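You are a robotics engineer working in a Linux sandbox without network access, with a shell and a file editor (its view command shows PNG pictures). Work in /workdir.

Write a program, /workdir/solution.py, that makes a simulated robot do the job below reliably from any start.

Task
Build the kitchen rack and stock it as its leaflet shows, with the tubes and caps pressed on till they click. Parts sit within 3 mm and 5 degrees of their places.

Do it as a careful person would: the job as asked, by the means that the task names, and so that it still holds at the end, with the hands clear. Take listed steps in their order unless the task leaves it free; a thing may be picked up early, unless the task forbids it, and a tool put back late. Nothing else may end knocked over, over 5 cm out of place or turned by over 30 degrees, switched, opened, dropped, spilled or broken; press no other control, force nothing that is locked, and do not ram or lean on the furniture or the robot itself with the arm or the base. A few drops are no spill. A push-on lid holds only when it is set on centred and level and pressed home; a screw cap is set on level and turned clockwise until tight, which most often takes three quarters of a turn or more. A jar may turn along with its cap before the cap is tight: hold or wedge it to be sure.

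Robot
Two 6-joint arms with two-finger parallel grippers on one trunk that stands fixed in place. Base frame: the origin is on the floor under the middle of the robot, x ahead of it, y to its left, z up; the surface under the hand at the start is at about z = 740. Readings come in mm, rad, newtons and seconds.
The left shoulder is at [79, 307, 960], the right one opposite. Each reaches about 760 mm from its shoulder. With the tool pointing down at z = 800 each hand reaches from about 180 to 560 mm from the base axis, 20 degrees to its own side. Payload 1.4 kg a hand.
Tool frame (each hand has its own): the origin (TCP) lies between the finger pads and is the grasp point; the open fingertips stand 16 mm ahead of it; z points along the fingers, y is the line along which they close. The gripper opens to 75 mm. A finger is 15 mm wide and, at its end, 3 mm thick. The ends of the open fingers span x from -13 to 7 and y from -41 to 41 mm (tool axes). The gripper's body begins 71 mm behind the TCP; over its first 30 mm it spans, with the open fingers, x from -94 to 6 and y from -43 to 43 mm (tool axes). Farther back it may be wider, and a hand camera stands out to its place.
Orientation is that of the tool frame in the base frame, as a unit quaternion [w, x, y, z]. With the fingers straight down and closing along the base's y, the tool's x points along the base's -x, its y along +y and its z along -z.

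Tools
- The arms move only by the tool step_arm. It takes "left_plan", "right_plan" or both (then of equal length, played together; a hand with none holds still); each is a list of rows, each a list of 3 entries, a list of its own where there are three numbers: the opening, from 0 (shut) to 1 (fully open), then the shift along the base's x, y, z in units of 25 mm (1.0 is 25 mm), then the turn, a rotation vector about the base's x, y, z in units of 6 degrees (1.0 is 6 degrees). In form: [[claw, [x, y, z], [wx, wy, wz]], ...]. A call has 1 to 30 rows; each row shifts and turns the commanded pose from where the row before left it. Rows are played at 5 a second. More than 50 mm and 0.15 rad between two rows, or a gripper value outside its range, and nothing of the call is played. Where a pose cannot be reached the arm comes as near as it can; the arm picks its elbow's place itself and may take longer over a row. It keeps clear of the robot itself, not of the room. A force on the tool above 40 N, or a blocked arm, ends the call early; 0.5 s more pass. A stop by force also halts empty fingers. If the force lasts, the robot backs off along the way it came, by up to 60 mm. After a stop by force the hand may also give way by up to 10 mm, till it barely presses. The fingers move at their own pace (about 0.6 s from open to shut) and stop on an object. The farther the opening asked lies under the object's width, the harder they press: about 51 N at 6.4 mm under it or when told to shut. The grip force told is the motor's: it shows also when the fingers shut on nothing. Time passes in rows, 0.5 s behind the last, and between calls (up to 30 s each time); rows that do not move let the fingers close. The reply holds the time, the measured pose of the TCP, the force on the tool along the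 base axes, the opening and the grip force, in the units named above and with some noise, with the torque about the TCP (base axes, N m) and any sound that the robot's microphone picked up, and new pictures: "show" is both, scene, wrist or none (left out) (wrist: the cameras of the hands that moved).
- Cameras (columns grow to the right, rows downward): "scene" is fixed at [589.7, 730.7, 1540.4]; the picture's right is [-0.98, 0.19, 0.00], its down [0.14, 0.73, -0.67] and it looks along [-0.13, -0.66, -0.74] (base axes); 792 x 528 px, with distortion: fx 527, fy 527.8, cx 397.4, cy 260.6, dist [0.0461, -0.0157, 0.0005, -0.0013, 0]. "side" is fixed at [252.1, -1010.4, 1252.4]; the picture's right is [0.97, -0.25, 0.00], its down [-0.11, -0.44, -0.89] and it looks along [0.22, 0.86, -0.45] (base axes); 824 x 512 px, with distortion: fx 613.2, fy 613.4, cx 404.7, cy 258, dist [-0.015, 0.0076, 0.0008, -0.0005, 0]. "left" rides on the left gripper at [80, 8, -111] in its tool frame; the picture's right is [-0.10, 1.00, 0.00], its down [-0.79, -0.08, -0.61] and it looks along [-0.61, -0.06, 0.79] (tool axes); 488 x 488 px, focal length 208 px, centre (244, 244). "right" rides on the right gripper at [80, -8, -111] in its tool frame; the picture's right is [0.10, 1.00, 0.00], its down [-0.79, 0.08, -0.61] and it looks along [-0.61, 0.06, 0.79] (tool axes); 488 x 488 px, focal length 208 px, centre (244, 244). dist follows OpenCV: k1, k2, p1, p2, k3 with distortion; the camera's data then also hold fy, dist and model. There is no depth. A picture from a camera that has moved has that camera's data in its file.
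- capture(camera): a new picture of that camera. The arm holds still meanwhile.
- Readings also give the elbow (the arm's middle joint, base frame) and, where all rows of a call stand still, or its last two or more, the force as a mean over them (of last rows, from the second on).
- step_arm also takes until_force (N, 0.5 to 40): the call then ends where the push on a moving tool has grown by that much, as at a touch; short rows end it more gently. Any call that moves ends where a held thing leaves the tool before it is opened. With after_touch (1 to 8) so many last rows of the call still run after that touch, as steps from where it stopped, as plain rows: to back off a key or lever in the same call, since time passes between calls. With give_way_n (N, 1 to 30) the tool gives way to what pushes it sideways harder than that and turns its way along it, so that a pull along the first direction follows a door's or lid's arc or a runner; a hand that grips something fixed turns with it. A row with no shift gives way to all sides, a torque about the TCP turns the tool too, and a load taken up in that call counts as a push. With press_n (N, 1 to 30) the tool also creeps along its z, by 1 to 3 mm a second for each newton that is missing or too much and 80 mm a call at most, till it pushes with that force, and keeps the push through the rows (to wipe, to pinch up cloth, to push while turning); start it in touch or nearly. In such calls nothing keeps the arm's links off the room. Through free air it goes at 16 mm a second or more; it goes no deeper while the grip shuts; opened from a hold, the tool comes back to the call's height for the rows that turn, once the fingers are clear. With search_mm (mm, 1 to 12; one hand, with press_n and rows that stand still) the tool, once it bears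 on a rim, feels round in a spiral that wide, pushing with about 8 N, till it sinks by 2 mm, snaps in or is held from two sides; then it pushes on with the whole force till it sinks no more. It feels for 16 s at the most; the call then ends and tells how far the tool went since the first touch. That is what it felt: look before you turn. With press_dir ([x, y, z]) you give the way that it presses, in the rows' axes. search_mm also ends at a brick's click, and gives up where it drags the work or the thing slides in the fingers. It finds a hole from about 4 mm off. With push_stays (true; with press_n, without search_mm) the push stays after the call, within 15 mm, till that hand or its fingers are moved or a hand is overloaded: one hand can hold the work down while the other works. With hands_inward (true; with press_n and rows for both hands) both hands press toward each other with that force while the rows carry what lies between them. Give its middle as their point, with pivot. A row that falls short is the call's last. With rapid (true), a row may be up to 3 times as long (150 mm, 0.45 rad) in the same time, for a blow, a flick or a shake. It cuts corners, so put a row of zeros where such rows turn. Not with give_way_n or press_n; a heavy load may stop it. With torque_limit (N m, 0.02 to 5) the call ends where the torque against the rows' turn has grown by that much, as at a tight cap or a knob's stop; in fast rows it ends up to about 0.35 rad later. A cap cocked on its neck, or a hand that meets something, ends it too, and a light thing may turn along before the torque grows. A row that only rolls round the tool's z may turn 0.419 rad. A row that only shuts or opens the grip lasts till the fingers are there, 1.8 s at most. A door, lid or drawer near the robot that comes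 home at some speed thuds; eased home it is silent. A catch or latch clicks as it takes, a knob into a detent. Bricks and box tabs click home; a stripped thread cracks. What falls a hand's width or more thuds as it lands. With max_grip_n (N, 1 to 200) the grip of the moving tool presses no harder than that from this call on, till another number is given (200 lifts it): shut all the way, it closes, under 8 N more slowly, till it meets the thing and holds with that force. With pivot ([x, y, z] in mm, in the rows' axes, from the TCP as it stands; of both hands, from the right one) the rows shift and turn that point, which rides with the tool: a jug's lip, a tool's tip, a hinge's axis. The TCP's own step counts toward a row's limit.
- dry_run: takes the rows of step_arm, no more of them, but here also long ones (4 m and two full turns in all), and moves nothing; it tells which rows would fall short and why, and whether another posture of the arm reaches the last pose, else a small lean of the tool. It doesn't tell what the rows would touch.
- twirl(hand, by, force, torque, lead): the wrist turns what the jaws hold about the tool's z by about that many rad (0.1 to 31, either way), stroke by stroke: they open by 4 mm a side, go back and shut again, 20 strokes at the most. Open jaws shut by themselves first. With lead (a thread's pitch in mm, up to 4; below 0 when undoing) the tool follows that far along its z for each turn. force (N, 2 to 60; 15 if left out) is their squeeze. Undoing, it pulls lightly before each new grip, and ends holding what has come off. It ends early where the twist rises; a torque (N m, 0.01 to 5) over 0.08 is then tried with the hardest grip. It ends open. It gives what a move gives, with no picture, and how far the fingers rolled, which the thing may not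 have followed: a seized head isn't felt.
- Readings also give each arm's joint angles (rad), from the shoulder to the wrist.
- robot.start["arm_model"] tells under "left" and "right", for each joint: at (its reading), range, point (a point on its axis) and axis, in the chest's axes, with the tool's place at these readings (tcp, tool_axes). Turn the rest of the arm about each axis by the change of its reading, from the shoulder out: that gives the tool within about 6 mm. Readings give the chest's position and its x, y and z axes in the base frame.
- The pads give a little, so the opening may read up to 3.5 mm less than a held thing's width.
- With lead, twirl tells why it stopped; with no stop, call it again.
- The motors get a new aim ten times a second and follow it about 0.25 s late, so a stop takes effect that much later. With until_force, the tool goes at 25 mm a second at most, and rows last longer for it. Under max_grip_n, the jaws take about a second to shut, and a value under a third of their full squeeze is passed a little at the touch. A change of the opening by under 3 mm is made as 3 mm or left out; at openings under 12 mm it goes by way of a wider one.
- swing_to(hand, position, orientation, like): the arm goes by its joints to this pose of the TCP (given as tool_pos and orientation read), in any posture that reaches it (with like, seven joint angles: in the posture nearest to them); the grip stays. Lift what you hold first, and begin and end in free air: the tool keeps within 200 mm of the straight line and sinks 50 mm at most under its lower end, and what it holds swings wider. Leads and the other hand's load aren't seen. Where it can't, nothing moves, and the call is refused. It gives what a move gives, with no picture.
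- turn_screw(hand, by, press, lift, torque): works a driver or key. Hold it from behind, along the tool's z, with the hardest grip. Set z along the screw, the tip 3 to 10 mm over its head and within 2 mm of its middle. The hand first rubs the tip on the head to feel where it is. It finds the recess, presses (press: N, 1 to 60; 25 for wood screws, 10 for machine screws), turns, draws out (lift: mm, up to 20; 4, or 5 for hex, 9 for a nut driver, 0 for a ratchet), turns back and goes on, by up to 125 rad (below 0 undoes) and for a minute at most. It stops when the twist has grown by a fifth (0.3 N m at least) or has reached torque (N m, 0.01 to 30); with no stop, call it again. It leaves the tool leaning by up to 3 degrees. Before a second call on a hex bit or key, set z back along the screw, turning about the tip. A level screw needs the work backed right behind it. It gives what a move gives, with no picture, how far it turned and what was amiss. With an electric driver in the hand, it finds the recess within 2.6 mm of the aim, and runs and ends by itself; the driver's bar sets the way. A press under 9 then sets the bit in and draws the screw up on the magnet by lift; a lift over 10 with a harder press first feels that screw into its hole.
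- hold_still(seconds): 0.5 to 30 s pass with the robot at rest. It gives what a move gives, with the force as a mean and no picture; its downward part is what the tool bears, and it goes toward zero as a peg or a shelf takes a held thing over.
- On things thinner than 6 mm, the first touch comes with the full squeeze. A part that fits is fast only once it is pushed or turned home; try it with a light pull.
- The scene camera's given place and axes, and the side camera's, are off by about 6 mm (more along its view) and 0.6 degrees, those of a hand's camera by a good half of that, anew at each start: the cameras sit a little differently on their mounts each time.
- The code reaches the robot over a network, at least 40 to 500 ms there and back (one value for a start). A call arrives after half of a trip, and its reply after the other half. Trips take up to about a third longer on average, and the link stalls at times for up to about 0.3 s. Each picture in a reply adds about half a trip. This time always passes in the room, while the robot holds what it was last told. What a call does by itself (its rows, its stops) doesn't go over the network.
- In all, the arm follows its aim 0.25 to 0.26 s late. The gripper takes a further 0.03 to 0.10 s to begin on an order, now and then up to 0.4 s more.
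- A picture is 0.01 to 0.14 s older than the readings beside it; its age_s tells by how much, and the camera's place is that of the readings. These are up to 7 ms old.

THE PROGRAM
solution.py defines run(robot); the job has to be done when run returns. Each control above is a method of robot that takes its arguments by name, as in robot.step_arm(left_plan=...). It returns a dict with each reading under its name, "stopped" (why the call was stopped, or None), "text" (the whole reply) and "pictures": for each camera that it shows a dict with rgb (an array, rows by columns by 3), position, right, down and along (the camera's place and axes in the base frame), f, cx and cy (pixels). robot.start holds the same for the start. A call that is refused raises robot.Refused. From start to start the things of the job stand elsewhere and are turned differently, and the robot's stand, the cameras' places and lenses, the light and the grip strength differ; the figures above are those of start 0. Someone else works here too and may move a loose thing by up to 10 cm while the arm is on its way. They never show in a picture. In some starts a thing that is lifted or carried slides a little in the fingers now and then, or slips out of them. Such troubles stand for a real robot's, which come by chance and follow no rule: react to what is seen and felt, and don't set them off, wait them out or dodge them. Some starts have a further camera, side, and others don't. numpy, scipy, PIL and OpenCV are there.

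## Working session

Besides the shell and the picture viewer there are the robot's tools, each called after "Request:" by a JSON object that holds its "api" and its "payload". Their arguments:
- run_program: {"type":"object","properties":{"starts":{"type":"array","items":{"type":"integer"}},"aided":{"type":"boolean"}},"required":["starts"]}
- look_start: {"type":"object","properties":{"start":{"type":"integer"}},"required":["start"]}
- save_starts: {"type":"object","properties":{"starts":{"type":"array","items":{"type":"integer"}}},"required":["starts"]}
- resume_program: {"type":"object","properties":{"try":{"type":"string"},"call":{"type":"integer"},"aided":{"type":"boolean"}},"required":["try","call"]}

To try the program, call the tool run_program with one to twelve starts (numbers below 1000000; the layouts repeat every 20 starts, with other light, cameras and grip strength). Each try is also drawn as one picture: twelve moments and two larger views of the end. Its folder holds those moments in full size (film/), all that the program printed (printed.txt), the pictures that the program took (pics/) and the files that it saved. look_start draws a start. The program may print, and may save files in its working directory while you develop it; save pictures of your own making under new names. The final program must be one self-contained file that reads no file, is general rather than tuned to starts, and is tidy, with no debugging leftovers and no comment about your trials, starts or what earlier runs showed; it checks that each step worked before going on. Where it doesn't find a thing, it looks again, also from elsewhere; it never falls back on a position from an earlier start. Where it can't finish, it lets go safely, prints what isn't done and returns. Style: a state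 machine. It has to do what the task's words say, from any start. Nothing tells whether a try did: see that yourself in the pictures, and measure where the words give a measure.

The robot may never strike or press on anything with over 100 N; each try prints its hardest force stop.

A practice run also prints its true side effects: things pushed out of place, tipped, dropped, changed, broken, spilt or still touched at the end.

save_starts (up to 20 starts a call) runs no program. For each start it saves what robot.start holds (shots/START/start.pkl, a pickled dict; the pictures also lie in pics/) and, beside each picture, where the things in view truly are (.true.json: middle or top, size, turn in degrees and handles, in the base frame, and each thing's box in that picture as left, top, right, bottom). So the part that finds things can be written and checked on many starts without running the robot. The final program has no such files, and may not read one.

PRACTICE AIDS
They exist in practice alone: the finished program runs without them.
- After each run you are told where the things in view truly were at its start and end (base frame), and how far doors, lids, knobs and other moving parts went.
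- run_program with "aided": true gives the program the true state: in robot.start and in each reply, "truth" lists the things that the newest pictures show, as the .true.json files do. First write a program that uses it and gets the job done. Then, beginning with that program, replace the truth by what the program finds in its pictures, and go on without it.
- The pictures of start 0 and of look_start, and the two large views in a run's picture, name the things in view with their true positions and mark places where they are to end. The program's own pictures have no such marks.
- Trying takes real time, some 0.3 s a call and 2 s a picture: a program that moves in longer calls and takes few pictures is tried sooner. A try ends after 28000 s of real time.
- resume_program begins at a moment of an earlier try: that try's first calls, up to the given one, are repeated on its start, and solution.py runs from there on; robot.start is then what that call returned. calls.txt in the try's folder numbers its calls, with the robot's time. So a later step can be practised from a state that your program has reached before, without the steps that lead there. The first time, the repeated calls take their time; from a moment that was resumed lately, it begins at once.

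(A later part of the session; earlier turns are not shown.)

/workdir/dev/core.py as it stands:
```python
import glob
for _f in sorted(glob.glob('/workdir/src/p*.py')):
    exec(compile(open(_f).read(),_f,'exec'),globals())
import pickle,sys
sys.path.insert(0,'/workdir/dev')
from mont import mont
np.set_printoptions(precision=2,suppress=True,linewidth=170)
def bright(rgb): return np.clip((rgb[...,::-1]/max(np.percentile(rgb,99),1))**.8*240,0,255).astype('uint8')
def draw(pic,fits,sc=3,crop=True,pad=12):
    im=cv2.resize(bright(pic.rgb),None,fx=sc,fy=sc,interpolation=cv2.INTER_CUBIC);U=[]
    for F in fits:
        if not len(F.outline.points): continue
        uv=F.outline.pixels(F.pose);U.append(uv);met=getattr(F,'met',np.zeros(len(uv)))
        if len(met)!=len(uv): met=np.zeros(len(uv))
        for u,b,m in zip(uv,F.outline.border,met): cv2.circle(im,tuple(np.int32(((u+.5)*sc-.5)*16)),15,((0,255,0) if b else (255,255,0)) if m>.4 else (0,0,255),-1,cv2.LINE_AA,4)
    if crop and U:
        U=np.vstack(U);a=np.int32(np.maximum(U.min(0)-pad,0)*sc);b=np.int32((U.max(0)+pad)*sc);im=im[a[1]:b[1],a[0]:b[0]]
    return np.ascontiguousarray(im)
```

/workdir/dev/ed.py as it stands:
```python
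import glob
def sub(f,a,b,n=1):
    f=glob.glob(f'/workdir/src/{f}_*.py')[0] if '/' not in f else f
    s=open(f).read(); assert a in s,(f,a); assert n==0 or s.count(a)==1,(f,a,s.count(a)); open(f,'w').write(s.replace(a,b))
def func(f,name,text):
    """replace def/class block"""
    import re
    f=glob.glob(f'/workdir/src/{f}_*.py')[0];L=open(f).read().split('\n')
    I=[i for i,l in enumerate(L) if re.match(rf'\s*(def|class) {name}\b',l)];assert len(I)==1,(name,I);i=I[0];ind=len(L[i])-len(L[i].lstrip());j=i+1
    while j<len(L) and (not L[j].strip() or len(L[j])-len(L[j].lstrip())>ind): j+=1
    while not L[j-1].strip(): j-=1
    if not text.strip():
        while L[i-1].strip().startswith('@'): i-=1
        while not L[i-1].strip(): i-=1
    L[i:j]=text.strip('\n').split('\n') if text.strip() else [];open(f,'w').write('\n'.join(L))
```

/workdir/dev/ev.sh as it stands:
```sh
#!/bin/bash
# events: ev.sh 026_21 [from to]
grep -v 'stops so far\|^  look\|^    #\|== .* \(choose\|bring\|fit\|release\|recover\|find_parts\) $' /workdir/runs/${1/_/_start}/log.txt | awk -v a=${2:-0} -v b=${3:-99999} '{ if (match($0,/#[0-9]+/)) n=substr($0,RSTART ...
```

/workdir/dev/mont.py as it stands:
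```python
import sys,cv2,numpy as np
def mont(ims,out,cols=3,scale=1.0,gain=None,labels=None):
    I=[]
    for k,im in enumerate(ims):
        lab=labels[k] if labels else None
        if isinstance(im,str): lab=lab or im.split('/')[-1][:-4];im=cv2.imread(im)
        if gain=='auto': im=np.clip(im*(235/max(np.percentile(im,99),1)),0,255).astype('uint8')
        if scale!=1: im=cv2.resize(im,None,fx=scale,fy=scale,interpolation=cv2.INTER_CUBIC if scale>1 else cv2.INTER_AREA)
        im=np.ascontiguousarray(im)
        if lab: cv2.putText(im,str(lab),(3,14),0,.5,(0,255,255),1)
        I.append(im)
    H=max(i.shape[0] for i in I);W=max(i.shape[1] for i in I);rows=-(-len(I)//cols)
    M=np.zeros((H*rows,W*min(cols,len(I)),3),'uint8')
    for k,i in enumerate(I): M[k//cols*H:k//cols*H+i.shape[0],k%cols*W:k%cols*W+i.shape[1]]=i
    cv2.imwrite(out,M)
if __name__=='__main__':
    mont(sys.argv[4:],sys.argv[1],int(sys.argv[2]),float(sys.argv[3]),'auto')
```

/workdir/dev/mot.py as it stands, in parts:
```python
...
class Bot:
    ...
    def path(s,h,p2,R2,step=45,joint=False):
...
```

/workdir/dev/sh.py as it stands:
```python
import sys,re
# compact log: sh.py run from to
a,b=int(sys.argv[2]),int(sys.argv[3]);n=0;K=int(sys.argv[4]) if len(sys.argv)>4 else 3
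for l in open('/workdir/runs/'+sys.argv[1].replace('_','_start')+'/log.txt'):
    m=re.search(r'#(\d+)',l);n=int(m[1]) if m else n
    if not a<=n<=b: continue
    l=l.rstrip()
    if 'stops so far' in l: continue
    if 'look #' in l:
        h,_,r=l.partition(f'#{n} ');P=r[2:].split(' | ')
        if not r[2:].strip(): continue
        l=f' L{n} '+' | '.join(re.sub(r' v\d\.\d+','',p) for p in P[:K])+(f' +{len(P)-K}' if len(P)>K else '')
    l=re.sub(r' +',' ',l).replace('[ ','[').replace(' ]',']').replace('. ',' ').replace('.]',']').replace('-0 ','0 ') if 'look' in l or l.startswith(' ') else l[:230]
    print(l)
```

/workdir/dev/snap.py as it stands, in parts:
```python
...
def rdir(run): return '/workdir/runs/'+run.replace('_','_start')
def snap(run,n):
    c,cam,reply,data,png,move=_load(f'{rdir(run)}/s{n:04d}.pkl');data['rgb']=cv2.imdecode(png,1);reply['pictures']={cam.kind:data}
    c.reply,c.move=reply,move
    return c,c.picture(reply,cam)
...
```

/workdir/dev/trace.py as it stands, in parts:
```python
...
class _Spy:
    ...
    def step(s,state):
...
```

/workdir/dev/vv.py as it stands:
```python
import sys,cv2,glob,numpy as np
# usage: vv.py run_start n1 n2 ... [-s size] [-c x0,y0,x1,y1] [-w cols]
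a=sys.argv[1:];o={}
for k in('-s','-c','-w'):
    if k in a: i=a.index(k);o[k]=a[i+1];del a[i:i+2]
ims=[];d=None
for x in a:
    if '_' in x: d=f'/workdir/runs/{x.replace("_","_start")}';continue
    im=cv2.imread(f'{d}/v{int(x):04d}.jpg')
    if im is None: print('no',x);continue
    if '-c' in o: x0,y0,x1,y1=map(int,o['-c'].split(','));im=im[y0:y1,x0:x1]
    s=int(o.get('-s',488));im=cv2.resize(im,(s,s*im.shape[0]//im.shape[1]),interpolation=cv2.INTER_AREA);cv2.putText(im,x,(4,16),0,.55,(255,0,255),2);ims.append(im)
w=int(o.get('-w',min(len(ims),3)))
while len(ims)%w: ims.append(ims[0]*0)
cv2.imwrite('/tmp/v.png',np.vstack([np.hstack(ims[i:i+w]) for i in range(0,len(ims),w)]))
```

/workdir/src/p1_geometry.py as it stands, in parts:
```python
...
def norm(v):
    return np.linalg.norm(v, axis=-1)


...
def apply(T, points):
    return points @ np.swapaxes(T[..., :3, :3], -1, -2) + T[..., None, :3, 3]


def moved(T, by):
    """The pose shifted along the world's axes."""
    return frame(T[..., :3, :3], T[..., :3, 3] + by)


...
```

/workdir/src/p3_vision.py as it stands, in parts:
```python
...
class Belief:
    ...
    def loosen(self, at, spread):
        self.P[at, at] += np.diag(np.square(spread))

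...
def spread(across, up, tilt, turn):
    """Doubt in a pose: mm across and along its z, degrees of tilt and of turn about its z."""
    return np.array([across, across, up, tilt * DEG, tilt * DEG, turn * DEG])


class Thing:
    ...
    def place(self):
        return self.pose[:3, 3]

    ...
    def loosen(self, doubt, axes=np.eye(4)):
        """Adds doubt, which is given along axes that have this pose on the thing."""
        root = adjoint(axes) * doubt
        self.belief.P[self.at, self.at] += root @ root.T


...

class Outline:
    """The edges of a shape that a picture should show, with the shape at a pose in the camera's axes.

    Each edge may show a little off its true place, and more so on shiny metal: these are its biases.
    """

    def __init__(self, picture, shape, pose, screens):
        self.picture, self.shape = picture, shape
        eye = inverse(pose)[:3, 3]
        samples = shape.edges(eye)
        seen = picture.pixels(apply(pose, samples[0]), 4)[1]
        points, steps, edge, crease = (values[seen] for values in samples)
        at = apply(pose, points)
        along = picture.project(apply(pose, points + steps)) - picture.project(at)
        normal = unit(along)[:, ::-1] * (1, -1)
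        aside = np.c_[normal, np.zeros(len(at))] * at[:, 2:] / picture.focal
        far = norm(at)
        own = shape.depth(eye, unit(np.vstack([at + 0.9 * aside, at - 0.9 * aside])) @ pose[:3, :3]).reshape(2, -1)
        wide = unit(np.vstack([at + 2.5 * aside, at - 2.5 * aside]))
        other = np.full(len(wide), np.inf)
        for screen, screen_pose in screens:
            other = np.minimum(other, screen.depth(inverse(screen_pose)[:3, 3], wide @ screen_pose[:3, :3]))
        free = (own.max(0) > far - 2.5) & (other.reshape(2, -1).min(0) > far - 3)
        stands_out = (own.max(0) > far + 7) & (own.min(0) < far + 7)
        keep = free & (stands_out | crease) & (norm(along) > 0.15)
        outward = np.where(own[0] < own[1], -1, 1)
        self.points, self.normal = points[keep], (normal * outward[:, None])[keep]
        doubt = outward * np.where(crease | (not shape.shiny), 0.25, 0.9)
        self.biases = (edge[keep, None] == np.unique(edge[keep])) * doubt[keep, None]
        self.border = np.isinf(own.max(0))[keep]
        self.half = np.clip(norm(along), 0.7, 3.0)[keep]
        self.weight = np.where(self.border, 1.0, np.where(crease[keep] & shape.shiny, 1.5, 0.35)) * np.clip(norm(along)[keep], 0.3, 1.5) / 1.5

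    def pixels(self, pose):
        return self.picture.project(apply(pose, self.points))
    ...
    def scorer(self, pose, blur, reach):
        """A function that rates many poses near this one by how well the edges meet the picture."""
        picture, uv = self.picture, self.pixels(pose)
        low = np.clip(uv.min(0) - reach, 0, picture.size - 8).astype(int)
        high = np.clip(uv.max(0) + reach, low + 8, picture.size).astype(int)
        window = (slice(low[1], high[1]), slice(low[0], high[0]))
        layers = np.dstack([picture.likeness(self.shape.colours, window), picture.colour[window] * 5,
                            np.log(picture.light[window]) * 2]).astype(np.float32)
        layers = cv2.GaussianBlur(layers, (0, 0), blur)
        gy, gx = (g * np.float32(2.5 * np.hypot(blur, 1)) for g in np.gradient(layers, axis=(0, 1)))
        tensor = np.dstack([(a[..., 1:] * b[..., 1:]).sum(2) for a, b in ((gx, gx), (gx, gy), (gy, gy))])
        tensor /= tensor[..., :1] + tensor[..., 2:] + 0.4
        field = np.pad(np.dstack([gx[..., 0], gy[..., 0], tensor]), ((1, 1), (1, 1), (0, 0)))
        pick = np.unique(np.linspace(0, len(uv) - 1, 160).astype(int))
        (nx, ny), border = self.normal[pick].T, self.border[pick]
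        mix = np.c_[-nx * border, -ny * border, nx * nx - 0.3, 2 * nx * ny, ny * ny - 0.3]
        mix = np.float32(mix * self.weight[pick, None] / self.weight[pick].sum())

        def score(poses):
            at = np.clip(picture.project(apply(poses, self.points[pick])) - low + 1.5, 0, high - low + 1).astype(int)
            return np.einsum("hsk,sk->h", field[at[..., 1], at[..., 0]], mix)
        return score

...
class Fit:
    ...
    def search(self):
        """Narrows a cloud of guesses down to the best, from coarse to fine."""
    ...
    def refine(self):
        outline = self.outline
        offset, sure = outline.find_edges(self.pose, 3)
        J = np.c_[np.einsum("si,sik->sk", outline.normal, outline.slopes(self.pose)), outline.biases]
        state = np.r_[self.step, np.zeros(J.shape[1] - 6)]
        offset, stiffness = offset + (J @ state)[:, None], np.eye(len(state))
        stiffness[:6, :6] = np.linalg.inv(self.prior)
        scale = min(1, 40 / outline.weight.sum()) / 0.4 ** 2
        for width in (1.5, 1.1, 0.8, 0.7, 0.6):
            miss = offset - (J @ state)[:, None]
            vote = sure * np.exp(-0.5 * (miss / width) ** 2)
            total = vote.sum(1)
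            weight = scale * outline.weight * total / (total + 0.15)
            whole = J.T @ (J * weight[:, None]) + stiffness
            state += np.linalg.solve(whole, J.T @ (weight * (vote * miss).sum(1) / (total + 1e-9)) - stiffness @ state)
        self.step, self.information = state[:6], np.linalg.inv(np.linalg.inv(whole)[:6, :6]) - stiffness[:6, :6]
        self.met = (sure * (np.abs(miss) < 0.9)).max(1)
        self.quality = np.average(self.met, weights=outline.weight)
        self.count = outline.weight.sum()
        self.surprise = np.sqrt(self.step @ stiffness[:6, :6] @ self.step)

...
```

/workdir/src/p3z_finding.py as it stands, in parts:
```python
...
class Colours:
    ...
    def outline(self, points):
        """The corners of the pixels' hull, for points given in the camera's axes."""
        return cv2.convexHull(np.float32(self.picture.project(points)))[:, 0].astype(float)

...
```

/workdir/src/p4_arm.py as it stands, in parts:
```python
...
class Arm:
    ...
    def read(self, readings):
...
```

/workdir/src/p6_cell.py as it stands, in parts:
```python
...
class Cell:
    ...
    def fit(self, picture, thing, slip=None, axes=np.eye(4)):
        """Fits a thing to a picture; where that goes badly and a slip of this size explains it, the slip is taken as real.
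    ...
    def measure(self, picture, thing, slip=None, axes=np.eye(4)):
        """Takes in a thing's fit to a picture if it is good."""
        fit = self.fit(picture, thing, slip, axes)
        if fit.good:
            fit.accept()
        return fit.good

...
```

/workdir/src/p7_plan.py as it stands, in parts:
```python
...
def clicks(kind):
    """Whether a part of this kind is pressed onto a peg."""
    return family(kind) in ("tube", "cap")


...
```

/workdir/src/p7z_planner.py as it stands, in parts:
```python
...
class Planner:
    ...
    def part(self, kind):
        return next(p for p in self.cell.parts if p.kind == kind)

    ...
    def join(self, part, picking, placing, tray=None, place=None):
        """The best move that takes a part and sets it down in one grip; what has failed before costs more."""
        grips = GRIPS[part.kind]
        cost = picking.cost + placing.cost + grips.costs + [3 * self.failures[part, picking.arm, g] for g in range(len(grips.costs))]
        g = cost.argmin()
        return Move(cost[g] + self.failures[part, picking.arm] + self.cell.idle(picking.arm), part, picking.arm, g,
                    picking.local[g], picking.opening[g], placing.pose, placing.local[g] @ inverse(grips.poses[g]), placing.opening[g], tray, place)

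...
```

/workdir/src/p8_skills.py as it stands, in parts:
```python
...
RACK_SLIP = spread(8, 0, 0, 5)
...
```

View /workdir/runs/028_start21/film.png

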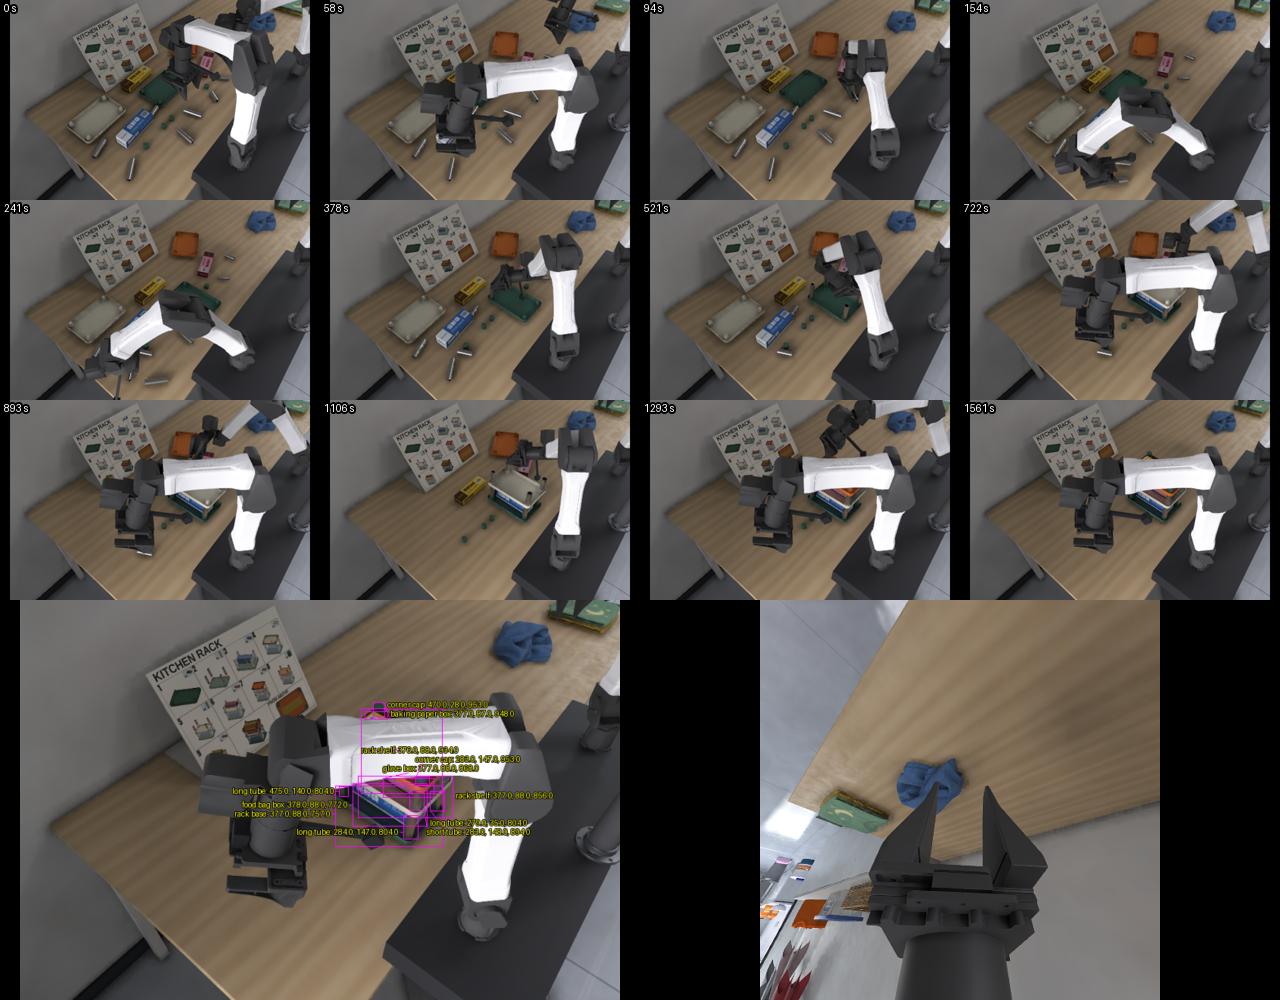

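```bash
cd /workdir; dev/ev.sh 028_21 0 9999 50 | cut -c1-110
```

```text
#0 look_around 
#21 short tube left cost 4 from [310 1 750] to [272 440 750] table grip 6 open 40/40 sl 44 154
#41 long tube left cost 6 from [330 157 751] to [248 512 750] table grip 6 open 40/40 sl 145 138
#60 base left cost 0 from [541 119 742] to [370 90 743] table grip 0 open 20/20 sl 51 79
#76 tow yellow box left [686 168 740] way [-69 11 -0] z [0, -0, -0]
#85 tow yellow box left [617 180 740] way [-39 7 -0] z [0, -0, -0]
#93 long tube left cost -3 from [353 541 750] to [467 147 803] base grip 14 open 40/40 sl 23 104
take: things have moved around the long tube
#104 long tube left cost -3 from [247 512 750] to [467 32 803] base grip 7 open 40/40 sl 126 38
#140 long tube left cost -0 from [281 281 751] to [466 146 803] base grip 8 open 40/40 sl 152 62
#173 long tube left cost -1 from [353 542 750] to [271 147 803] base grip 13 open 40/40 sl 45 119
#205 long tube left cost 5 from [520 562 751] to [270 36 803] base grip 15 open 75/40 sl 93 102
#242 blue box left cost -3 from [470 398 740] to [367 91 747] base grip 12 open 75/75 sl 113 89
#267 beige shelf left cost -3 from [647 471 751] to [368 92 846] base grip 50 open 20/20 sl 28 96
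#296 short tube left cost -4 from [476 268 751] to [466 147 895] beige shelf grip 15 open 40/40 sl 113 87
#332 short tube right cost -3 from [343 -150 751] to [463 34 896] beige shelf grip 10 open 40/40 sl 125 50
bring: the rack is not where it stood
#366 short tube right cost -1 from [408 -329 750] to [270 35 894] beige shelf grip 15 open 40/40 sl 79 102
#399 short tube right cost -1 from [342 -151 751] to [466 31 896] beige shelf grip 9 open 40/40 sl 124 48
fit: the short tube does not go home
#468 short tube right cost 0 from [343 -156 751] to [275 145 894] beige shelf grip 15 open 40/40 sl 59 56
#505 short tube left cost 5 from [359 452 751] to [468 31 896] beige shelf grip 8 open 68/40 sl 90 39
#544 pink box left cost -2 from [474 -174 739] to [366 93 850] beige shelf grip 18 open 75/75 sl 43 66
#568 orange shelf right cost -2 from [675 -250 752] to [367 92 925] beige shelf grip 55 open 20/20 sl 39 27
#599 cap right cost -2 from [378 -35 739] to [464 33 945] orange shelf grip 5 open 42/42 sl 116 48
#632 cap left cost -2 from [387 244 739] to [467 147 944] orange shelf grip 4 open 42/42 sl 84 110
#673 cap left cost -1 from [385 300 739] to [272 151 944] orange shelf grip 4 open 42/42 sl 109 64
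#705 cap left cost -1 from [406 409 739] to [271 37 943] orange shelf grip 4 open 42/42 sl 148 68
#742 yellow box left cost -2 from [575 183 740] to [368 92 930] orange shelf grip 18 open 75/75 sl 31 67
#769 finish 
The rack is built and stocked.
END t 1560 calls 770 cpu 119
```

```bash
cd /workdir; python3 dev/sh.py 028_21 338 356 3 | cut -c1-260 | head -14; echo; python3 dev/sh.py 028_21 405 445 3 | cut -c1-250 | head -44
```

```text
 L338 pink box q0.93 n61 s0.7 f0.78 [0.1 -0.7 -0.3][0 -0.1 0.1] T[4 -5 0]y-2t0/0 | short tu q0.65 n63 s1.0 f0.72 [0 0.4 0.2][0.2 -0.1 0] T[3 -1 0]t90/90
 #340 t720.0 lead [-1 0.6 -1] F[-2 -1.1 3.4] w21.1 g50.6
 L342 short tu q0.75 n48 s1.3 [1.1 -0.1 0.8][0 -1 -0] T[4 -2 -1]t90/89
== #342 t723.6 bring
 L344 short tu q0.77 n49 s1.8 [-0.7 0 -0.8][0.1 0.8 -0] T[3 -6 1]t178/1 | beige sh q0.63 n151 s3.9 [-12.6 -3.3 -2.6][-0.3 0.5 1.1] T[11 -6 -1]y-0t0/0 | beige sh NO q0.59 n153 s3.3 [-20.6 13.1 -2.6][-0.2 0.5 4.4] T[10 -6 -1]y-1t0/0 +1
 L347 short tu q0.82 n49 s0.8 [0.2 0.1 0.2][0.1 0.1 0] T[-4 -7 0]t179/0 | beige sh NO q0.38 n43 s2.3 [-0.7 0.7 -1][0.2 -0.1 -0.4] T[11 -6 -1]y-0t0/0 | beige sh NO q0.45 n43 s4.9 [-7.4 5 0.3][0.4 -1.5 5.5] T[11 -6 -1]y-0t0/0 +1
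bring: the rack is not where it stood
 L350 short tu q0.88 n40 s1.3 [0.4 0.1 0.4][0.1 0 0] T[-4 -8 0]t179/0 | beige sh NO q0.45 n45 s1.9 [-0.7 0.4 -1.5][0.1 -0.3 -0.1] T[11 -6 -1]y-0t0/0 | beige sh NO q0.25 n46 s2.4 [-7.8 -4.4 1.3][0.1 -0.4 6.4] T[11 -6 -1]y-0t0/0 +1
== #350 t741.1 recover
 L356 short tu q0.68 n49 s1.5 [0.6 0 0.5][0 -0.3 -0] T[3 -3 -1]t90/89

 #405 t869.9 lead [0.7 -0.1 -2.5] F[-1 0 2.2] w20.5 g51.0
 L407 short tu q0.76 n44 s1.5 [0.8 -0.1 0.7][-0.2 -1.2 -0] T[4 -1 -1]t90/89
== #407 t873.6 bring
 L409 short tu q0.81 n44 s1.1 [-0.2 0.1 -0.4][0 0.5 0] T[-2 -6 -1]t178/1 | beige sh q0.50 n62 s2.7 [0.1 -3.1 -1.5][-0.1 -0.2 1.1] T[7 -3 -1]y-1t0/1 | beige sh NO q0.54 n82 s3.9 [-11.2 9.3 0.9][1.4 -0.2 1.1] T[7 -3 -1]y-1t0/0 +1
 L412 short tu q0.87 n44 s1.0 [0.3 0.1 0.2][0 0.2 0] T[-1 -7 -2]t179/1 | beige sh NO q0.40 n45 s3.3 [1.4 1 -1.7][0.1 -0.6 -0] T[7 -3 -1]y-1t0/0 | beige sh NO q0.42 n44 s3.2 [-7.1 9.9 0.4][-0.1 -0.6 -0] T[7 -3 -1]y-1t0/0 +2
 L415 short tu q0.89 n36 s1.0 [0.2 0.1 0.2][0 0 0] T[-1 -7 -2]t179/1 | beige sh NO q0.36 n47 s4.8 [1.3 0.8 -2.5][0.3 -1 -0] T[6 -2 -1]y-1t0/1 | beige sh NO q0.25 n48 s2.8 [-9.9 -11.9 -0.6][-0.4 -0.3 -5.1] T[6 -2 -1]y-1t0/1 +2
== #418 t895.6 fit
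 #419 t897.2 miss [0.5 -0.6 16.6] [0 -0.3 0.1] lead [0.1 2.9 -2.9] F[-0.9 -0.8 0.5] w20.5 g51.8
 #420 t898.7 miss [0.9 -0.2 13.9] [0 -0.5 0] lead [-0.6 2.8 -4.8] F[-0.3 -1.2 3.6] w20.5 g50.9
 #421 t900.3 miss [0.7 0.2 14.1] [0.7 -1.4 -0] lead [-1.2 2.4 -9.6] F[-0.2 -1.5 5.7] w20.5 g50.8
 #422 t901.8 miss [0.9 0.7 12.7] [1 -2.1 0.5] lead [-2.2 1.6 -17.5] F[-4.7 -4.5 10.6] w20.5 g50.7
 #423 t903.7 miss [1.2 0.1 14.9] [1.3 -2.8 0.4] lead [-0.9 1.3 -2.2] F[4.2 2.1 -0.5] w20.5 g50.7
 #424 t905.5 miss [-1.6 -0.9 29.9] [-0.2 0.7 0.3] lead [0.7 1.7 -0] F[2.2 0.7 -3.1] w20.5 g50.4
 #425 t906.6 miss [-0.5 -0.6 28.5] [-0.1 0.6 0] lead [1.4 2.1 -2.3] F[-3.3 -0.7 1.3] w20.5 g50.9
 #426 t907.9 miss [-0.3 -0.6 28.5] [-0.1 0.6 0] lead [1.2 2.1 -2.3] F[-3.1 -1.9 1.7] w20.5 g50.5
 L426 short tu q0.84 n44 s0.8 [0.2 0.1 0.2][0 0 0] T[-1 -8 -2]t178/0 | beige sh NO q0.25 n46 s4.0 [-6.4 -1.2 2.2][0 0.9 -0.2] T[6 -2 -1]y-1t0/1 | beige sh NO q0.30 n47 s2.9 [-17.7 -5.6 0.5][0 0 9.3] T[6 -2 -1]y-1t0/1 +2
 #427 t909.6 miss [0.3 -0.4 21.6] [-0.2 0.7 -0.3] lead [0.9 2.6 -2.2] F[-4.8 -1.8 1.5] w20.5 g51.0
 #428 t910.7 miss [1 -0.2 21.2] [-0.1 -0.5 -0.3] lead [0 2.5 -4.2] F[0.6 -0.2 2.2] w20.5 g50.7
 #429 t912.0 miss [1.1 -0.1 21] [-0.1 -0.7 -0.3] lead [0.1 2.4 -4] F[0.3 -0.5 2.2] w20.5 g51.1
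 L429 short tu q0.82 n40 s0.5 [0.1 0 0.1][0 0 0] T[0 -9 -2]t178/1 | beige sh NO q0.28 n42 s4.5 [3.4 -0.3 0.9][0 -0.3 2.1] T[6 -2 -1]y-1t0/1 | beige sh NO q0.20 n54 s1.9 [-9.2 -7.3 0.5][0.3 0.3 0.6] T[6 -2 -1]y-1t0/1 +2
 #430 t914.0 miss [1.2 0.3 15.9] [0.1 -0.6 -0.6] lead [-1 2.2 -2.4] F[-4.4 -1.8 2.3] w20.5 g51.0
 #431 t915.5 miss [-0.5 -0.1 17] [0.3 0 0.2] lead [-0.9 2.9 -2.3] F[-4.5 -1.9 2.2] w20.5 g50.7
 #432 t917.0 miss [1.1 0.3 15.2] [0.1 -0.3 0.3] lead [-2 2.4 -3.4] F[-4.1 -1.2 1.2] w20.5 g51.0
 #433 t918.5 miss [0.3 0.3 14.9] [0.2 -0.9 0.4] lead [-2 1.8 -6.3] F[3 1.4 1.8] w20.5 g51.3
 #434 t920.0 miss [0.2 0.4 14.1] [0.5 -1.1 0.4] lead [-2.4 1.2 -11.3] F[0.3 -1 5.7] w20.5 g51.4
 #435 t921.5 miss [-0.5 0.1 13] [0.7 -1.7 0.3] lead [-2.4 0.9 -19.2] F[-0.8 -1.4 10.6] w20.5 g51.2
 #436 t923.5 miss [-1.1 -0.7 15.4] [0.9 -2.2 0.1] lead [0.1 1.3 -2.7] F[4.7 1.8 -2.9] w20.5 g51.0
 #437 t925.2 miss [-0.5 -1.1 29.2] [-0.1 0.3 0.1] lead [0.4 2.9 -0.1] F[1.6 1.7 -3.7] w20.5 g51.3
 #438 t926.4 miss [0.6 -0.3 30.4] [0 0.1 0] lead [-0.1 2.7 -4.4] F[-3.4 -1.1 1.1] w20.5 g50.8
 #439 t927.8 miss [0.5 -0.4 30.2] [0 0 0.1] lead [0 2.8 -4.3] F[-0.4 0.1 1] w20.5 g51.6
 L439 short tu q0.82 n44 s0.5 [0.1 0 0.1][0 0 0] T[-1 -8 -2]t179/0 | beige sh NO q0.13 n44 s1.3 [0.5 -0.4 1.2][0 0.3 -0] T[6 -1 -1]y-2t0/1 | beige sh NO q0.24 n76 s2.1 [9.8 -9.5 0.3][-0.3 -0.2 -3.8] T[6 -1 -1]y-2t0/1 +2
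 #440 t929.4 miss [-0.5 0.3 20.4] [-0.2 0.9 -0.2] lead [0.7 2.4 -2.5] F[-5.8 -2.4 2.5] w20.5 g51.1
 #441 t930.5 miss [1.2 0.1 19] [0 0.2 -0.2] lead [-0.6 2.9 -2.5] F[-5.2 -1.7 1.7] w20.5 g51.4
 #442 t931.8 miss [1.4 0.2 19.4] [0.1 0 -0.2] lead [-0.8 2.8 -2.9] F[-4.3 -1.4 2.4] w20.5 g51.0
 L442 short tu q0.81 n36 s0.3 [0 0 0][0 0 0] T[-2 -8 -2]t179/1 | beige sh NO q0.15 n45 s1.6 [-0.3 -0.8 -0.3][0.2 0.3 -0.3] T[5 0 -1]y-2t0/1 | beige sh NO q0.27 n51 s1.7 [-10.1 -3.4 0][-0.1 0.3 -0.6] T[5 0 -1]y-2t0/1 +2
 #443 t933.7 miss [0.9 0.1 18.5] [0.2 -0.2 -0.1] lead [-1.4 2.4 -3.8] F[-3 -0.9 2.2] w20.5 g50.8
 #444 t935.2 miss [0.6 -0.1 16] [-0.2 -0.4 -0] lead [-1.6 2.1 -2.6] F[2.1 1.1 -1.6] w20.5 g51.1
 #445 t936.7 miss [-0.9 -0.4 15.9] [0.2 -0.2 -0.1] lead [-0.7 2.5 -4.4] F[0.9 0 1.5] w20.5 g51.0
```

```bash
cd /workdir; python3 dev/vv.py 028_21 344 347 409 415 -s 560 -w 2; python3 dev/sh.py 028_21 318 334 4 | grep ' L' | cut -c1-330 | head -4
```

```text
 L318 short tu q0.85 n53 s1.2 [-0.2 0 -0][-0.1 -0.4 -0] | beige sh q0.88 n134 s1.3 [0.4 0.7 -0.1][0 -0.1 0.1]
 L332 beige sh q0.82 n157 s1.1 [0.1 1.7 0.5][0 -0.1 0.1] T[10 -6 -1]y-1t0/0 | short tu q0.90 n47 s2.5 [1.1 -0.2 0.1][-0.3 -0.9 0.2] T[10 -8 -2]t180/179
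```

View /tmp/v.png

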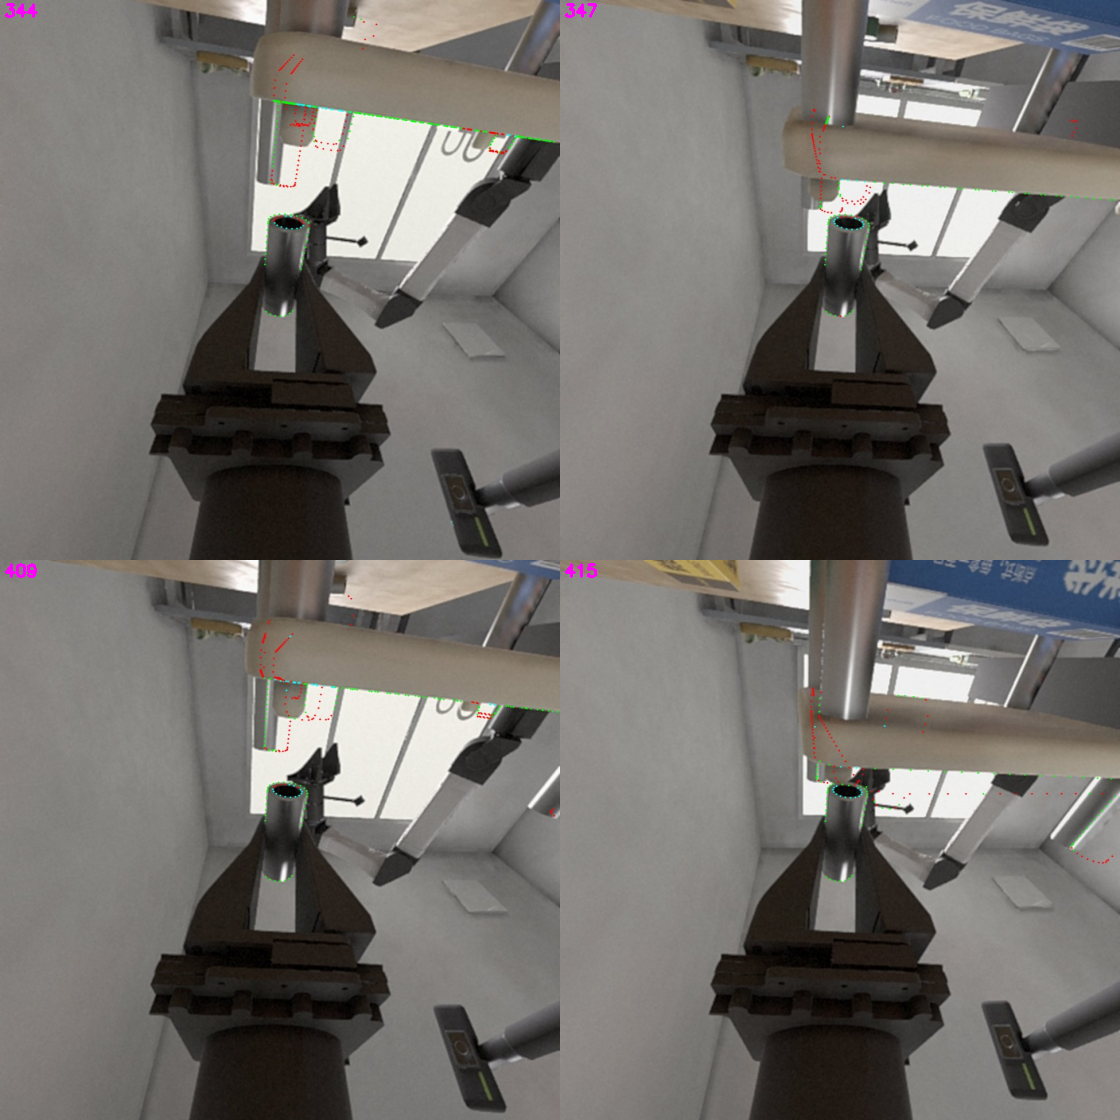

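```bash
cd /workdir; cat dev/snap.py; cat > dev/first.py <<'E'
import sys,re,glob
# first look at the rack in each bring: grip, quality, surprise, step; and relative truth error at the last look
for d in sorted(sum([glob.glob(f'/workdir/runs/{r}_*') for r in sys.argv[1:]],[])):
    L=open(d+'/log.txt').read().split('\n');out=[]
    for i,l in enumerate(L):
        m=re.match(r'== #(\d+) \S+ take (\w+)(?: \w+)? (left|right).*(base|shelf) grip (\d+)',l)
        if not m: continue
        j=next((j for j in range(i+1,len(L)) if L[j].startswith('==')),None)
        if j is None or 'bring' not in L[j]: continue
        k=next((k for k in range(j+1,len(L)) if L[k].startswith('==')),len(L));looks=[x for x in L[j:k] if 'look #' in x]
        if not looks: continue
        f=[p for p in looks[0].split(' | ')[1:] if re.match('base|beige|orange',p)]
        if not f: continue
        g=re.search(r'q([\d.]+)(?: n\d+)? s([\d.]+) \[([^\]]*)\]',f[0]);st=sum(float(v)**2 for v in g[3].split())**.5
        T=[[int(v) for v in t.split()] for t in re.findall(r'T\[([^\]]*)\]',looks[-1])];e=''
        if len(T)>1 and m[2] in('long','short','cap'): e=f" e{((T[0][0]-T[1][0])**2+(T[0][1]-T[1][1])**2)**.5:.0f}"
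        out.append(f"{m[2][:2]}{m[3][0].upper()}{m[5]} q{g[1][2:]} s{float(g[2]):.0f} d{st:.0f}{e}")
    print(d[-11:],' | '.join(out))
E
python3 dev/first.py 026 028
```

```text
from core import *
import core,types
class _Dummy: pass
def _load(f):
    class U(pickle.Unpickler):
        def persistent_load(s,p): return None if p=='robot' else SHAPES[p[1:]] if p[0]=='S' else getattr(core,p[1:])
    return U(open(f,'rb')).load()
def rdir(run): return '/workdir/runs/'+run.replace('_','_start')
def snap(run,n):
    c,cam,reply,data,png,move=_load(f'{rdir(run)}/s{n:04d}.pkl');data['rgb']=cv2.imdecode(png,1);reply['pictures']={cam.kind:data}
    c.reply,c.move=reply,move
    return c,c.picture(reply,cam)
def snaps(run): return sorted(int(f[-8:-4]) for f in glob.glob(rdir(run)+'/s[0-9]*.pkl'))
def ck(run,name): return _load(glob.glob(f'{rdir(run)}/ck{name}*.pkl')[0])
026_start21 loL7 q80 s2 d2 e3 | loL7 q86 s3 d4 e2 | loL13 q89 s2 d1 e1 | loL15 q85 s2 d3 e2 | blL12 q93 s2 d2 | beL50 q38 s3 d8 | shL14 q68 s2 d1 e1 | shL4 q76 s2 d2 e2 | shR15 q94 s1 d2 e2 | shR14 q61 s1 d0 e115 | piR12 q75 s2 d5 | piL9 q92 s2 d2 | orR55 q76 s1 d1 | caR6 q83 s2 d2 e2 | caL4 q91 s2 d2 e1 | caL4 q88 s2 d1 e2 | caL4 q20 s5 d4 e4 | caL3 q90 s3 d4 e1 | caL5 q92 s1 d1 e5 | caL2 q95 s2 d2 e2 | caL6 q89 s0 d1 e6 | caL7 q76 s1 d1 e5 | caL0 q94 s2 d3 e1 | caL1 q96 s1 d1 e1 | caL8 q90 s0 d0 e4 | caL4 q91 s2 d3 e2 | caL3 q05 s1 d1 e3 | caL5 q82 s1 d0 e3 | caL2 q95 s1 d1 e3 | caL6 q80 s1 d1 e6 | caL7 q92 s1 d1 e5 | caL1 q97 s1 d1 e1 | caL0 q95 s2 d3 e1 | caL8 q73 s1 d1 e3
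026_start23 loL14 q86 s2 d7 e2 | loL0 q86 s2 d3 e0 | loL15 q85 s3 d5 e0 | loL8 q91 s2 d2 e0 | blL12 q91 s2 d2 | beL18 q89 s1 d2 | shL14 q31 s3 d4 e2 | shR12 q90 s1 d1 e2 | shR5 q84 s2 d2 e2
026_start28 loL0 q95 s1 d0 e0 | loL14 q95 s1 d1 e2 | loL15 q95 s1 d2 e1 | loL8 q09 s2 d3 | loL7 q10 s2 d21 e111 | loL4 q11 s3 d24 | loL0 q13 s3 d27 | loL3 q15 s2 d12 | loL1 q10 s3 d29 | loL5 q10 s3 d29 | loL2 q08 s3 d33 | loR15 q25 s5 d54 | loR15 q22 s4 d49 | loL3 q08 s2 d23
026_start31 loL15 q85 s2 d4 e8 | loL0 q92 s2 d3 e1 | loL14 q87 s2 d1 e2 | loL14 q87 s1 d1 e4 | blL15 q96 s1 d1 | beL61 q87 s1 d1 | shL10 q78 s3 d4 e4 | shR14 q66 s1 d2 e2 | shR14 q79 s1 d2 e2 | shR1 q82 s2 d2 e4
028_start21 loL7 q91 s2 d1 e3 | loL8 q92 s1 d1 e2 | loL13 q89 s2 d2 e1 | loL15 q90 s2 d3 e2 | blL12 q91 s2 d3 | beL50 q94 s2 d3 | shL15 q90 s2 d1 | shR10 q63 s4 d13 e15 | shR15 q87 s1 d2 e3 | shR9 q50 s3 d3 e9 | shR15 q78 s3 d4 e3 | shL8 q67 s4 d8 e3 | piL18 q84 s3 d3 | orR55 q86 s2 d3 | caR5 q86 s3 d3 e2 | caL4 q83 s2 d3 e1 | caL4 q72 s2 d2 e2 | caL4 q75 s2 d2 e3 | yeL18 q89 s2 d3
```

```bash
cd /workdir; cat dev/core.py; cp -r src /tmp/src_old; python3 - <<'E'
import sys;sys.path.insert(0,'dev')
from ed import *
sub('p3',"np.clip(norm(along)[keep], 0.3, 1.5) / 1.5\n","""np.clip(norm(along)[keep], 0.3, 1.5) / 1.5
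        self.say = self.weight / ((self.normal @ self.normal.T) ** 8 @ self.weight + 5) ** BAL[0]
""")
sub('p3',"mix = np.float32(mix * self.weight[pick, None] / self.weight[pick].sum())","mix = np.float32(mix * self.say[pick, None] / self.say[pick].sum())")
sub('p3',"self.quality = np.average(self.met, weights=outline.weight)","self.quality = np.average(self.met, weights=outline.say)")
sub('p3',"class Outline:","BAL = [0.7]\n\n\nclass Outline:")
E
cat > dev/bal.py <<'E'
from snap import *
import re,copy
def firsts(run,upto):
    L=open(rdir(run)+'/log.txt').read().split('\n');o=[]
    for i,l in enumerate(L):
        if re.match(r'== #\d+ \S+ bring',l):
            n=next((int(re.search(r'#(\d+)',x)[1]) for x in L[i:i+6] if 'look #' in x),None)
            if n and n<upto: o.append(n)
    return o
for b in (0,.7,1):
  core.BAL[0]=b
  for n in 344,347,409,415:
    c,p=snap('028_21',n);m=c.move;c.measure(p,m.part);f=c.fit(p,m.tray,RACK_SLIP);print(b,n,f'q{f.quality:.2f} n{f.count:.0f} s{f.surprise:.1f}',f.step[:3].round(1),np.degrees(f.step[3:]).round(1))
res=collections.defaultdict(list)
for run,upto in (('026_21',590),('026_23',400),('026_31',400),('028_21',800)):
  for n in firsts(run,upto):
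    if run=='028_21' and n in(344,409): continue
    c,p=snap(run,n);m=c.move
    if m.tray is None: continue
    at=m.tray.shape.middle if not clicks(m.part.kind) else m.place
    core.BAL[0]=0;f0=c.fit(p,m.tray,RACK_SLIP);ref=apply(f0.pose,at[None])[0]
    if f0.quality<.6: continue
    base=c.rack;L0=base.local.copy();P0=c.belief.P.copy();rng=np.random.default_rng(n)
    for k in range(4):
        a=rng.uniform(0,6.3);d=(0,6,11,16)[k]
        for b in (0,.7,1):
            core.BAL[0]=b;base.local=moved(L0,d*np.array([np.cos(a),np.sin(a),0]));c.belief.P[:]=P0
            f=c.fit(p,m.tray,RACK_SLIP);e=norm(apply(f.pose,at[None])[0]-ref);res[b,d].append((f.good,e,f.quality))
for k,v in sorted(res.items()):
    v=np.array(v);print(k,len(v),'ok',int((v[:,0]*(v[:,1]<2.5)).sum()),'wrong',int((v[:,0]*(v[:,1]>=2.5)).sum()),'rejected',int((1-v[:,0]).sum()),'q',v[v[:,1]<2.5,2].mean().round(2))
E
cd dev; OMP_NUM_THREADS=1 timeout 550 python3 bal.py 2>&1 | tail -30
```

```text
import glob
for _f in sorted(glob.glob('/workdir/src/p*.py')):
    exec(compile(open(_f).read(),_f,'exec'),globals())
import pickle,sys
sys.path.insert(0,'/workdir/dev')
from mont import mont
np.set_printoptions(precision=2,suppress=True,linewidth=170)
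def bright(rgb): return np.clip((rgb[...,::-1]/max(np.percentile(rgb,99),1))**.8*240,0,255).astype('uint8')
def draw(pic,fits,sc=3,crop=True,pad=12):
    im=cv2.resize(bright(pic.rgb),None,fx=sc,fy=sc,interpolation=cv2.INTER_CUBIC);U=[]
    for F in fits:
        if not len(F.outline.points): continue
        uv=F.outline.pixels(F.pose);U.append(uv);met=getattr(F,'met',np.zeros(len(uv)))
        if len(met)!=len(uv): met=np.zeros(len(uv))
        for u,b,m in zip(uv,F.outline.border,met): cv2.circle(im,tuple(np.int32(((u+.5)*sc-.5)*16)),15,((0,255,0) if b else (255,255,0)) if m>.4 else (0,0,255),-1,cv2.LINE_AA,4)
    if crop and U:
        U=np.vstack(U);a=np.int32(np.maximum(U.min(0)-pad,0)*sc);b=np.int32((U.max(0)+pad)*sc);im=im[a[1]:b[1],a[0]:b[0]]
    return np.ascontiguousarray(im)
0 344 q0.63 n151 s3.9 [-12.6  -3.3  -2.6] [-0.3  0.5  1.1]
0 347 q0.38 n43 s2.3 [-0.7  0.7 -1. ] [ 0.2 -0.1 -0.4]
0 409 q0.50 n62 s2.7 [ 0.1 -3.1 -1.5] [-0.1 -0.2  1.1]
0 415 q0.36 n47 s4.8 [ 1.3  0.8 -2.5] [ 0.3 -1.  -0. ]
0.7 344 q0.57 n151 s3.9 [-13.1  -2.5  -2.6] [-0.3  0.6  1.3]
0.7 347 q0.36 n43 s2.2 [-0.7  0.6 -1.1] [ 0.2 -0.1 -0.3]
0.7 409 q0.46 n63 s2.9 [-0.6 -2.1 -0.8] [ 0.5 -0.2  1.2]
0.7 415 q0.35 n47 s4.8 [ 1.4  0.8 -2.5] [ 0.3 -1.  -0.2]
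1 344 q0.54 n152 s3.8 [-12.4  -3.7  -2.6] [-0.3  0.6  1. ]
1 347 q0.34 n43 s2.2 [-0.7  0.7 -1. ] [ 0.2 -0.1 -0.3]
1 409 q0.44 n76 s5.6 [-7.6  1.6 -0.3] [ 0.7 -0.1 -0.1]
1 415 q0.35 n47 s4.8 [ 1.6  0.8 -2.4] [ 0.3 -0.9 -0.3]
(0, 0) 47 ok 47 wrong 0 rejected 0 q 0.86
(0, 6) 47 ok 39 wrong 7 rejected 1 q 0.84
(0, 11) 47 ok 30 wrong 12 rejected 5 q 0.81
(0, 16) 47 ok 26 wrong 9 rejected 12 q 0.79
(0.7, 0) 47 ok 47 wrong 0 rejected 0 q 0.84
(0.7, 6) 47 ok 40 wrong 6 rejected 1 q 0.83
(0.7, 11) 47 ok 30 wrong 13 rejected 4 q 0.8
(0.7, 16) 47 ok 27 wrong 8 rejected 12 q 0.78
(1, 0) 47 ok 47 wrong 0 rejected 0 q 0.84
(1, 6) 47 ok 40 wrong 6 rejected 1 q 0.83
(1, 11) 47 ok 28 wrong 13 rejected 6 q 0.8
(1, 16) 47 ok 27 wrong 7 rejected 13 q 0.77
```

```bash
cd /workdir/dev; cat > t1.py <<'E'
from snap import *
core.BAL[0]=0;ims=[]
for n in 344,409:
  for sd in (0,1,2):
    c,p=snap('028_21',n);m=c.move;a=m.arm
    if sd==0: print('q',np.degrees(a.q).round(),'offsets',np.degrees(c.belief.x[a.offsets]).round(1),np.degrees(np.sqrt(np.diag(c.belief.P)[a.offsets])).round(1),'waves',np.degrees(c.belief.x[a.waves]).round(1))
    c.belief.loosen(a.rest,spread(3,3,1,1)*sd);c.measure(p,m.part);f=c.fit(p,m.tray);print(sd,n,f'q{f.quality:.2f} n{f.count:.0f} s{f.surprise:.1f}',f.step[:3].round(1),np.degrees(f.step[3:]).round(1),'sig',np.sqrt(np.diag(f.prior))[:3].round(1),np.degrees(np.sqrt(np.diag(f.prior))[3:]).round(1),'peg',(apply(f.pose,m.place[None])-apply(f.start,m.place[None])).round(1))
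    ims.append(draw(p,[f],2,False)[30:330,380:976])
cv2.imwrite('/tmp/v.png',np.vstack([np.hstack([ims[i],ims[i+3]]) for i in range(3)]))
E
OMP_NUM_THREADS=1 python3 t1.py
```

```text
q [ 21.  42. 102. -51.  19.  -1.] offsets [ 0.   0.6 -0.6 -2.2 -2.8 -0.2] [0.6 0.6 0.7 0.7 0.6 0.6] waves [ 0.2  0.5 -0.2 -0.3 -0.2  0.1 -0.1 -0.1  0.   0.2  0.1 -0. ]
0 344 q0.63 n151 s3.9 [-12.6  -3.3  -2.6] [-0.3  0.5  1.1] sig [3.9 2.9 2.3] [0.5 0.9 0.8] peg [[11.4 -1.7 -1.2]]
1 344 q0.63 n151 s2.7 [-12.5  -3.6  -2.6] [-0.3  0.6  1.1] sig [5.3 4.8 4.3] [1.1 1.3 1.3] peg [[11.4 -1.5 -1.5]]
2 344 q0.34 n135 s2.2 [-15.7   1.7  -1.3] [-0.3  1.3  2. ] sig [8.3 8.3 7.6] [2.1 2.2 2.2] peg [[12.4 -5.5  4.3]]
q [ 20.  42. 102. -48.  17.  -2.] offsets [-0.1  0.6  0.  -3.  -1.8 -0.6] [0.5 0.6 0.5 0.3 0.5 0.5] waves [ 0.1  0.5 -0.3  0.2 -0.9 -0.1 -0.  -0.1 -0.2  0.4  0.9  0.1]
0 409 q0.50 n62 s2.7 [ 0.1 -3.1 -1.5] [-0.1 -0.2  1.1] sig [1.9 1.9 1.5] [0.4 0.4 0.6] peg [[-0.8 -0.3 -1.7]]
1 409 q0.49 n75 s2.5 [-7.8  2.1 -0.7] [ 0.4 -0.1 -0. ] sig [4.1 4.3 3.9] [1.1 1.1 1.1] peg [[ 7.8 -1.6  1.9]]
2 409 q0.20 n121 s4.2 [ 10.4   7.7 -23.9] [-3.1 -0.4 -4.3] sig [7.5 8.  7.5] [2.  2.  2.1] peg [[ -3.9 -18.1  -9.8]]
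```

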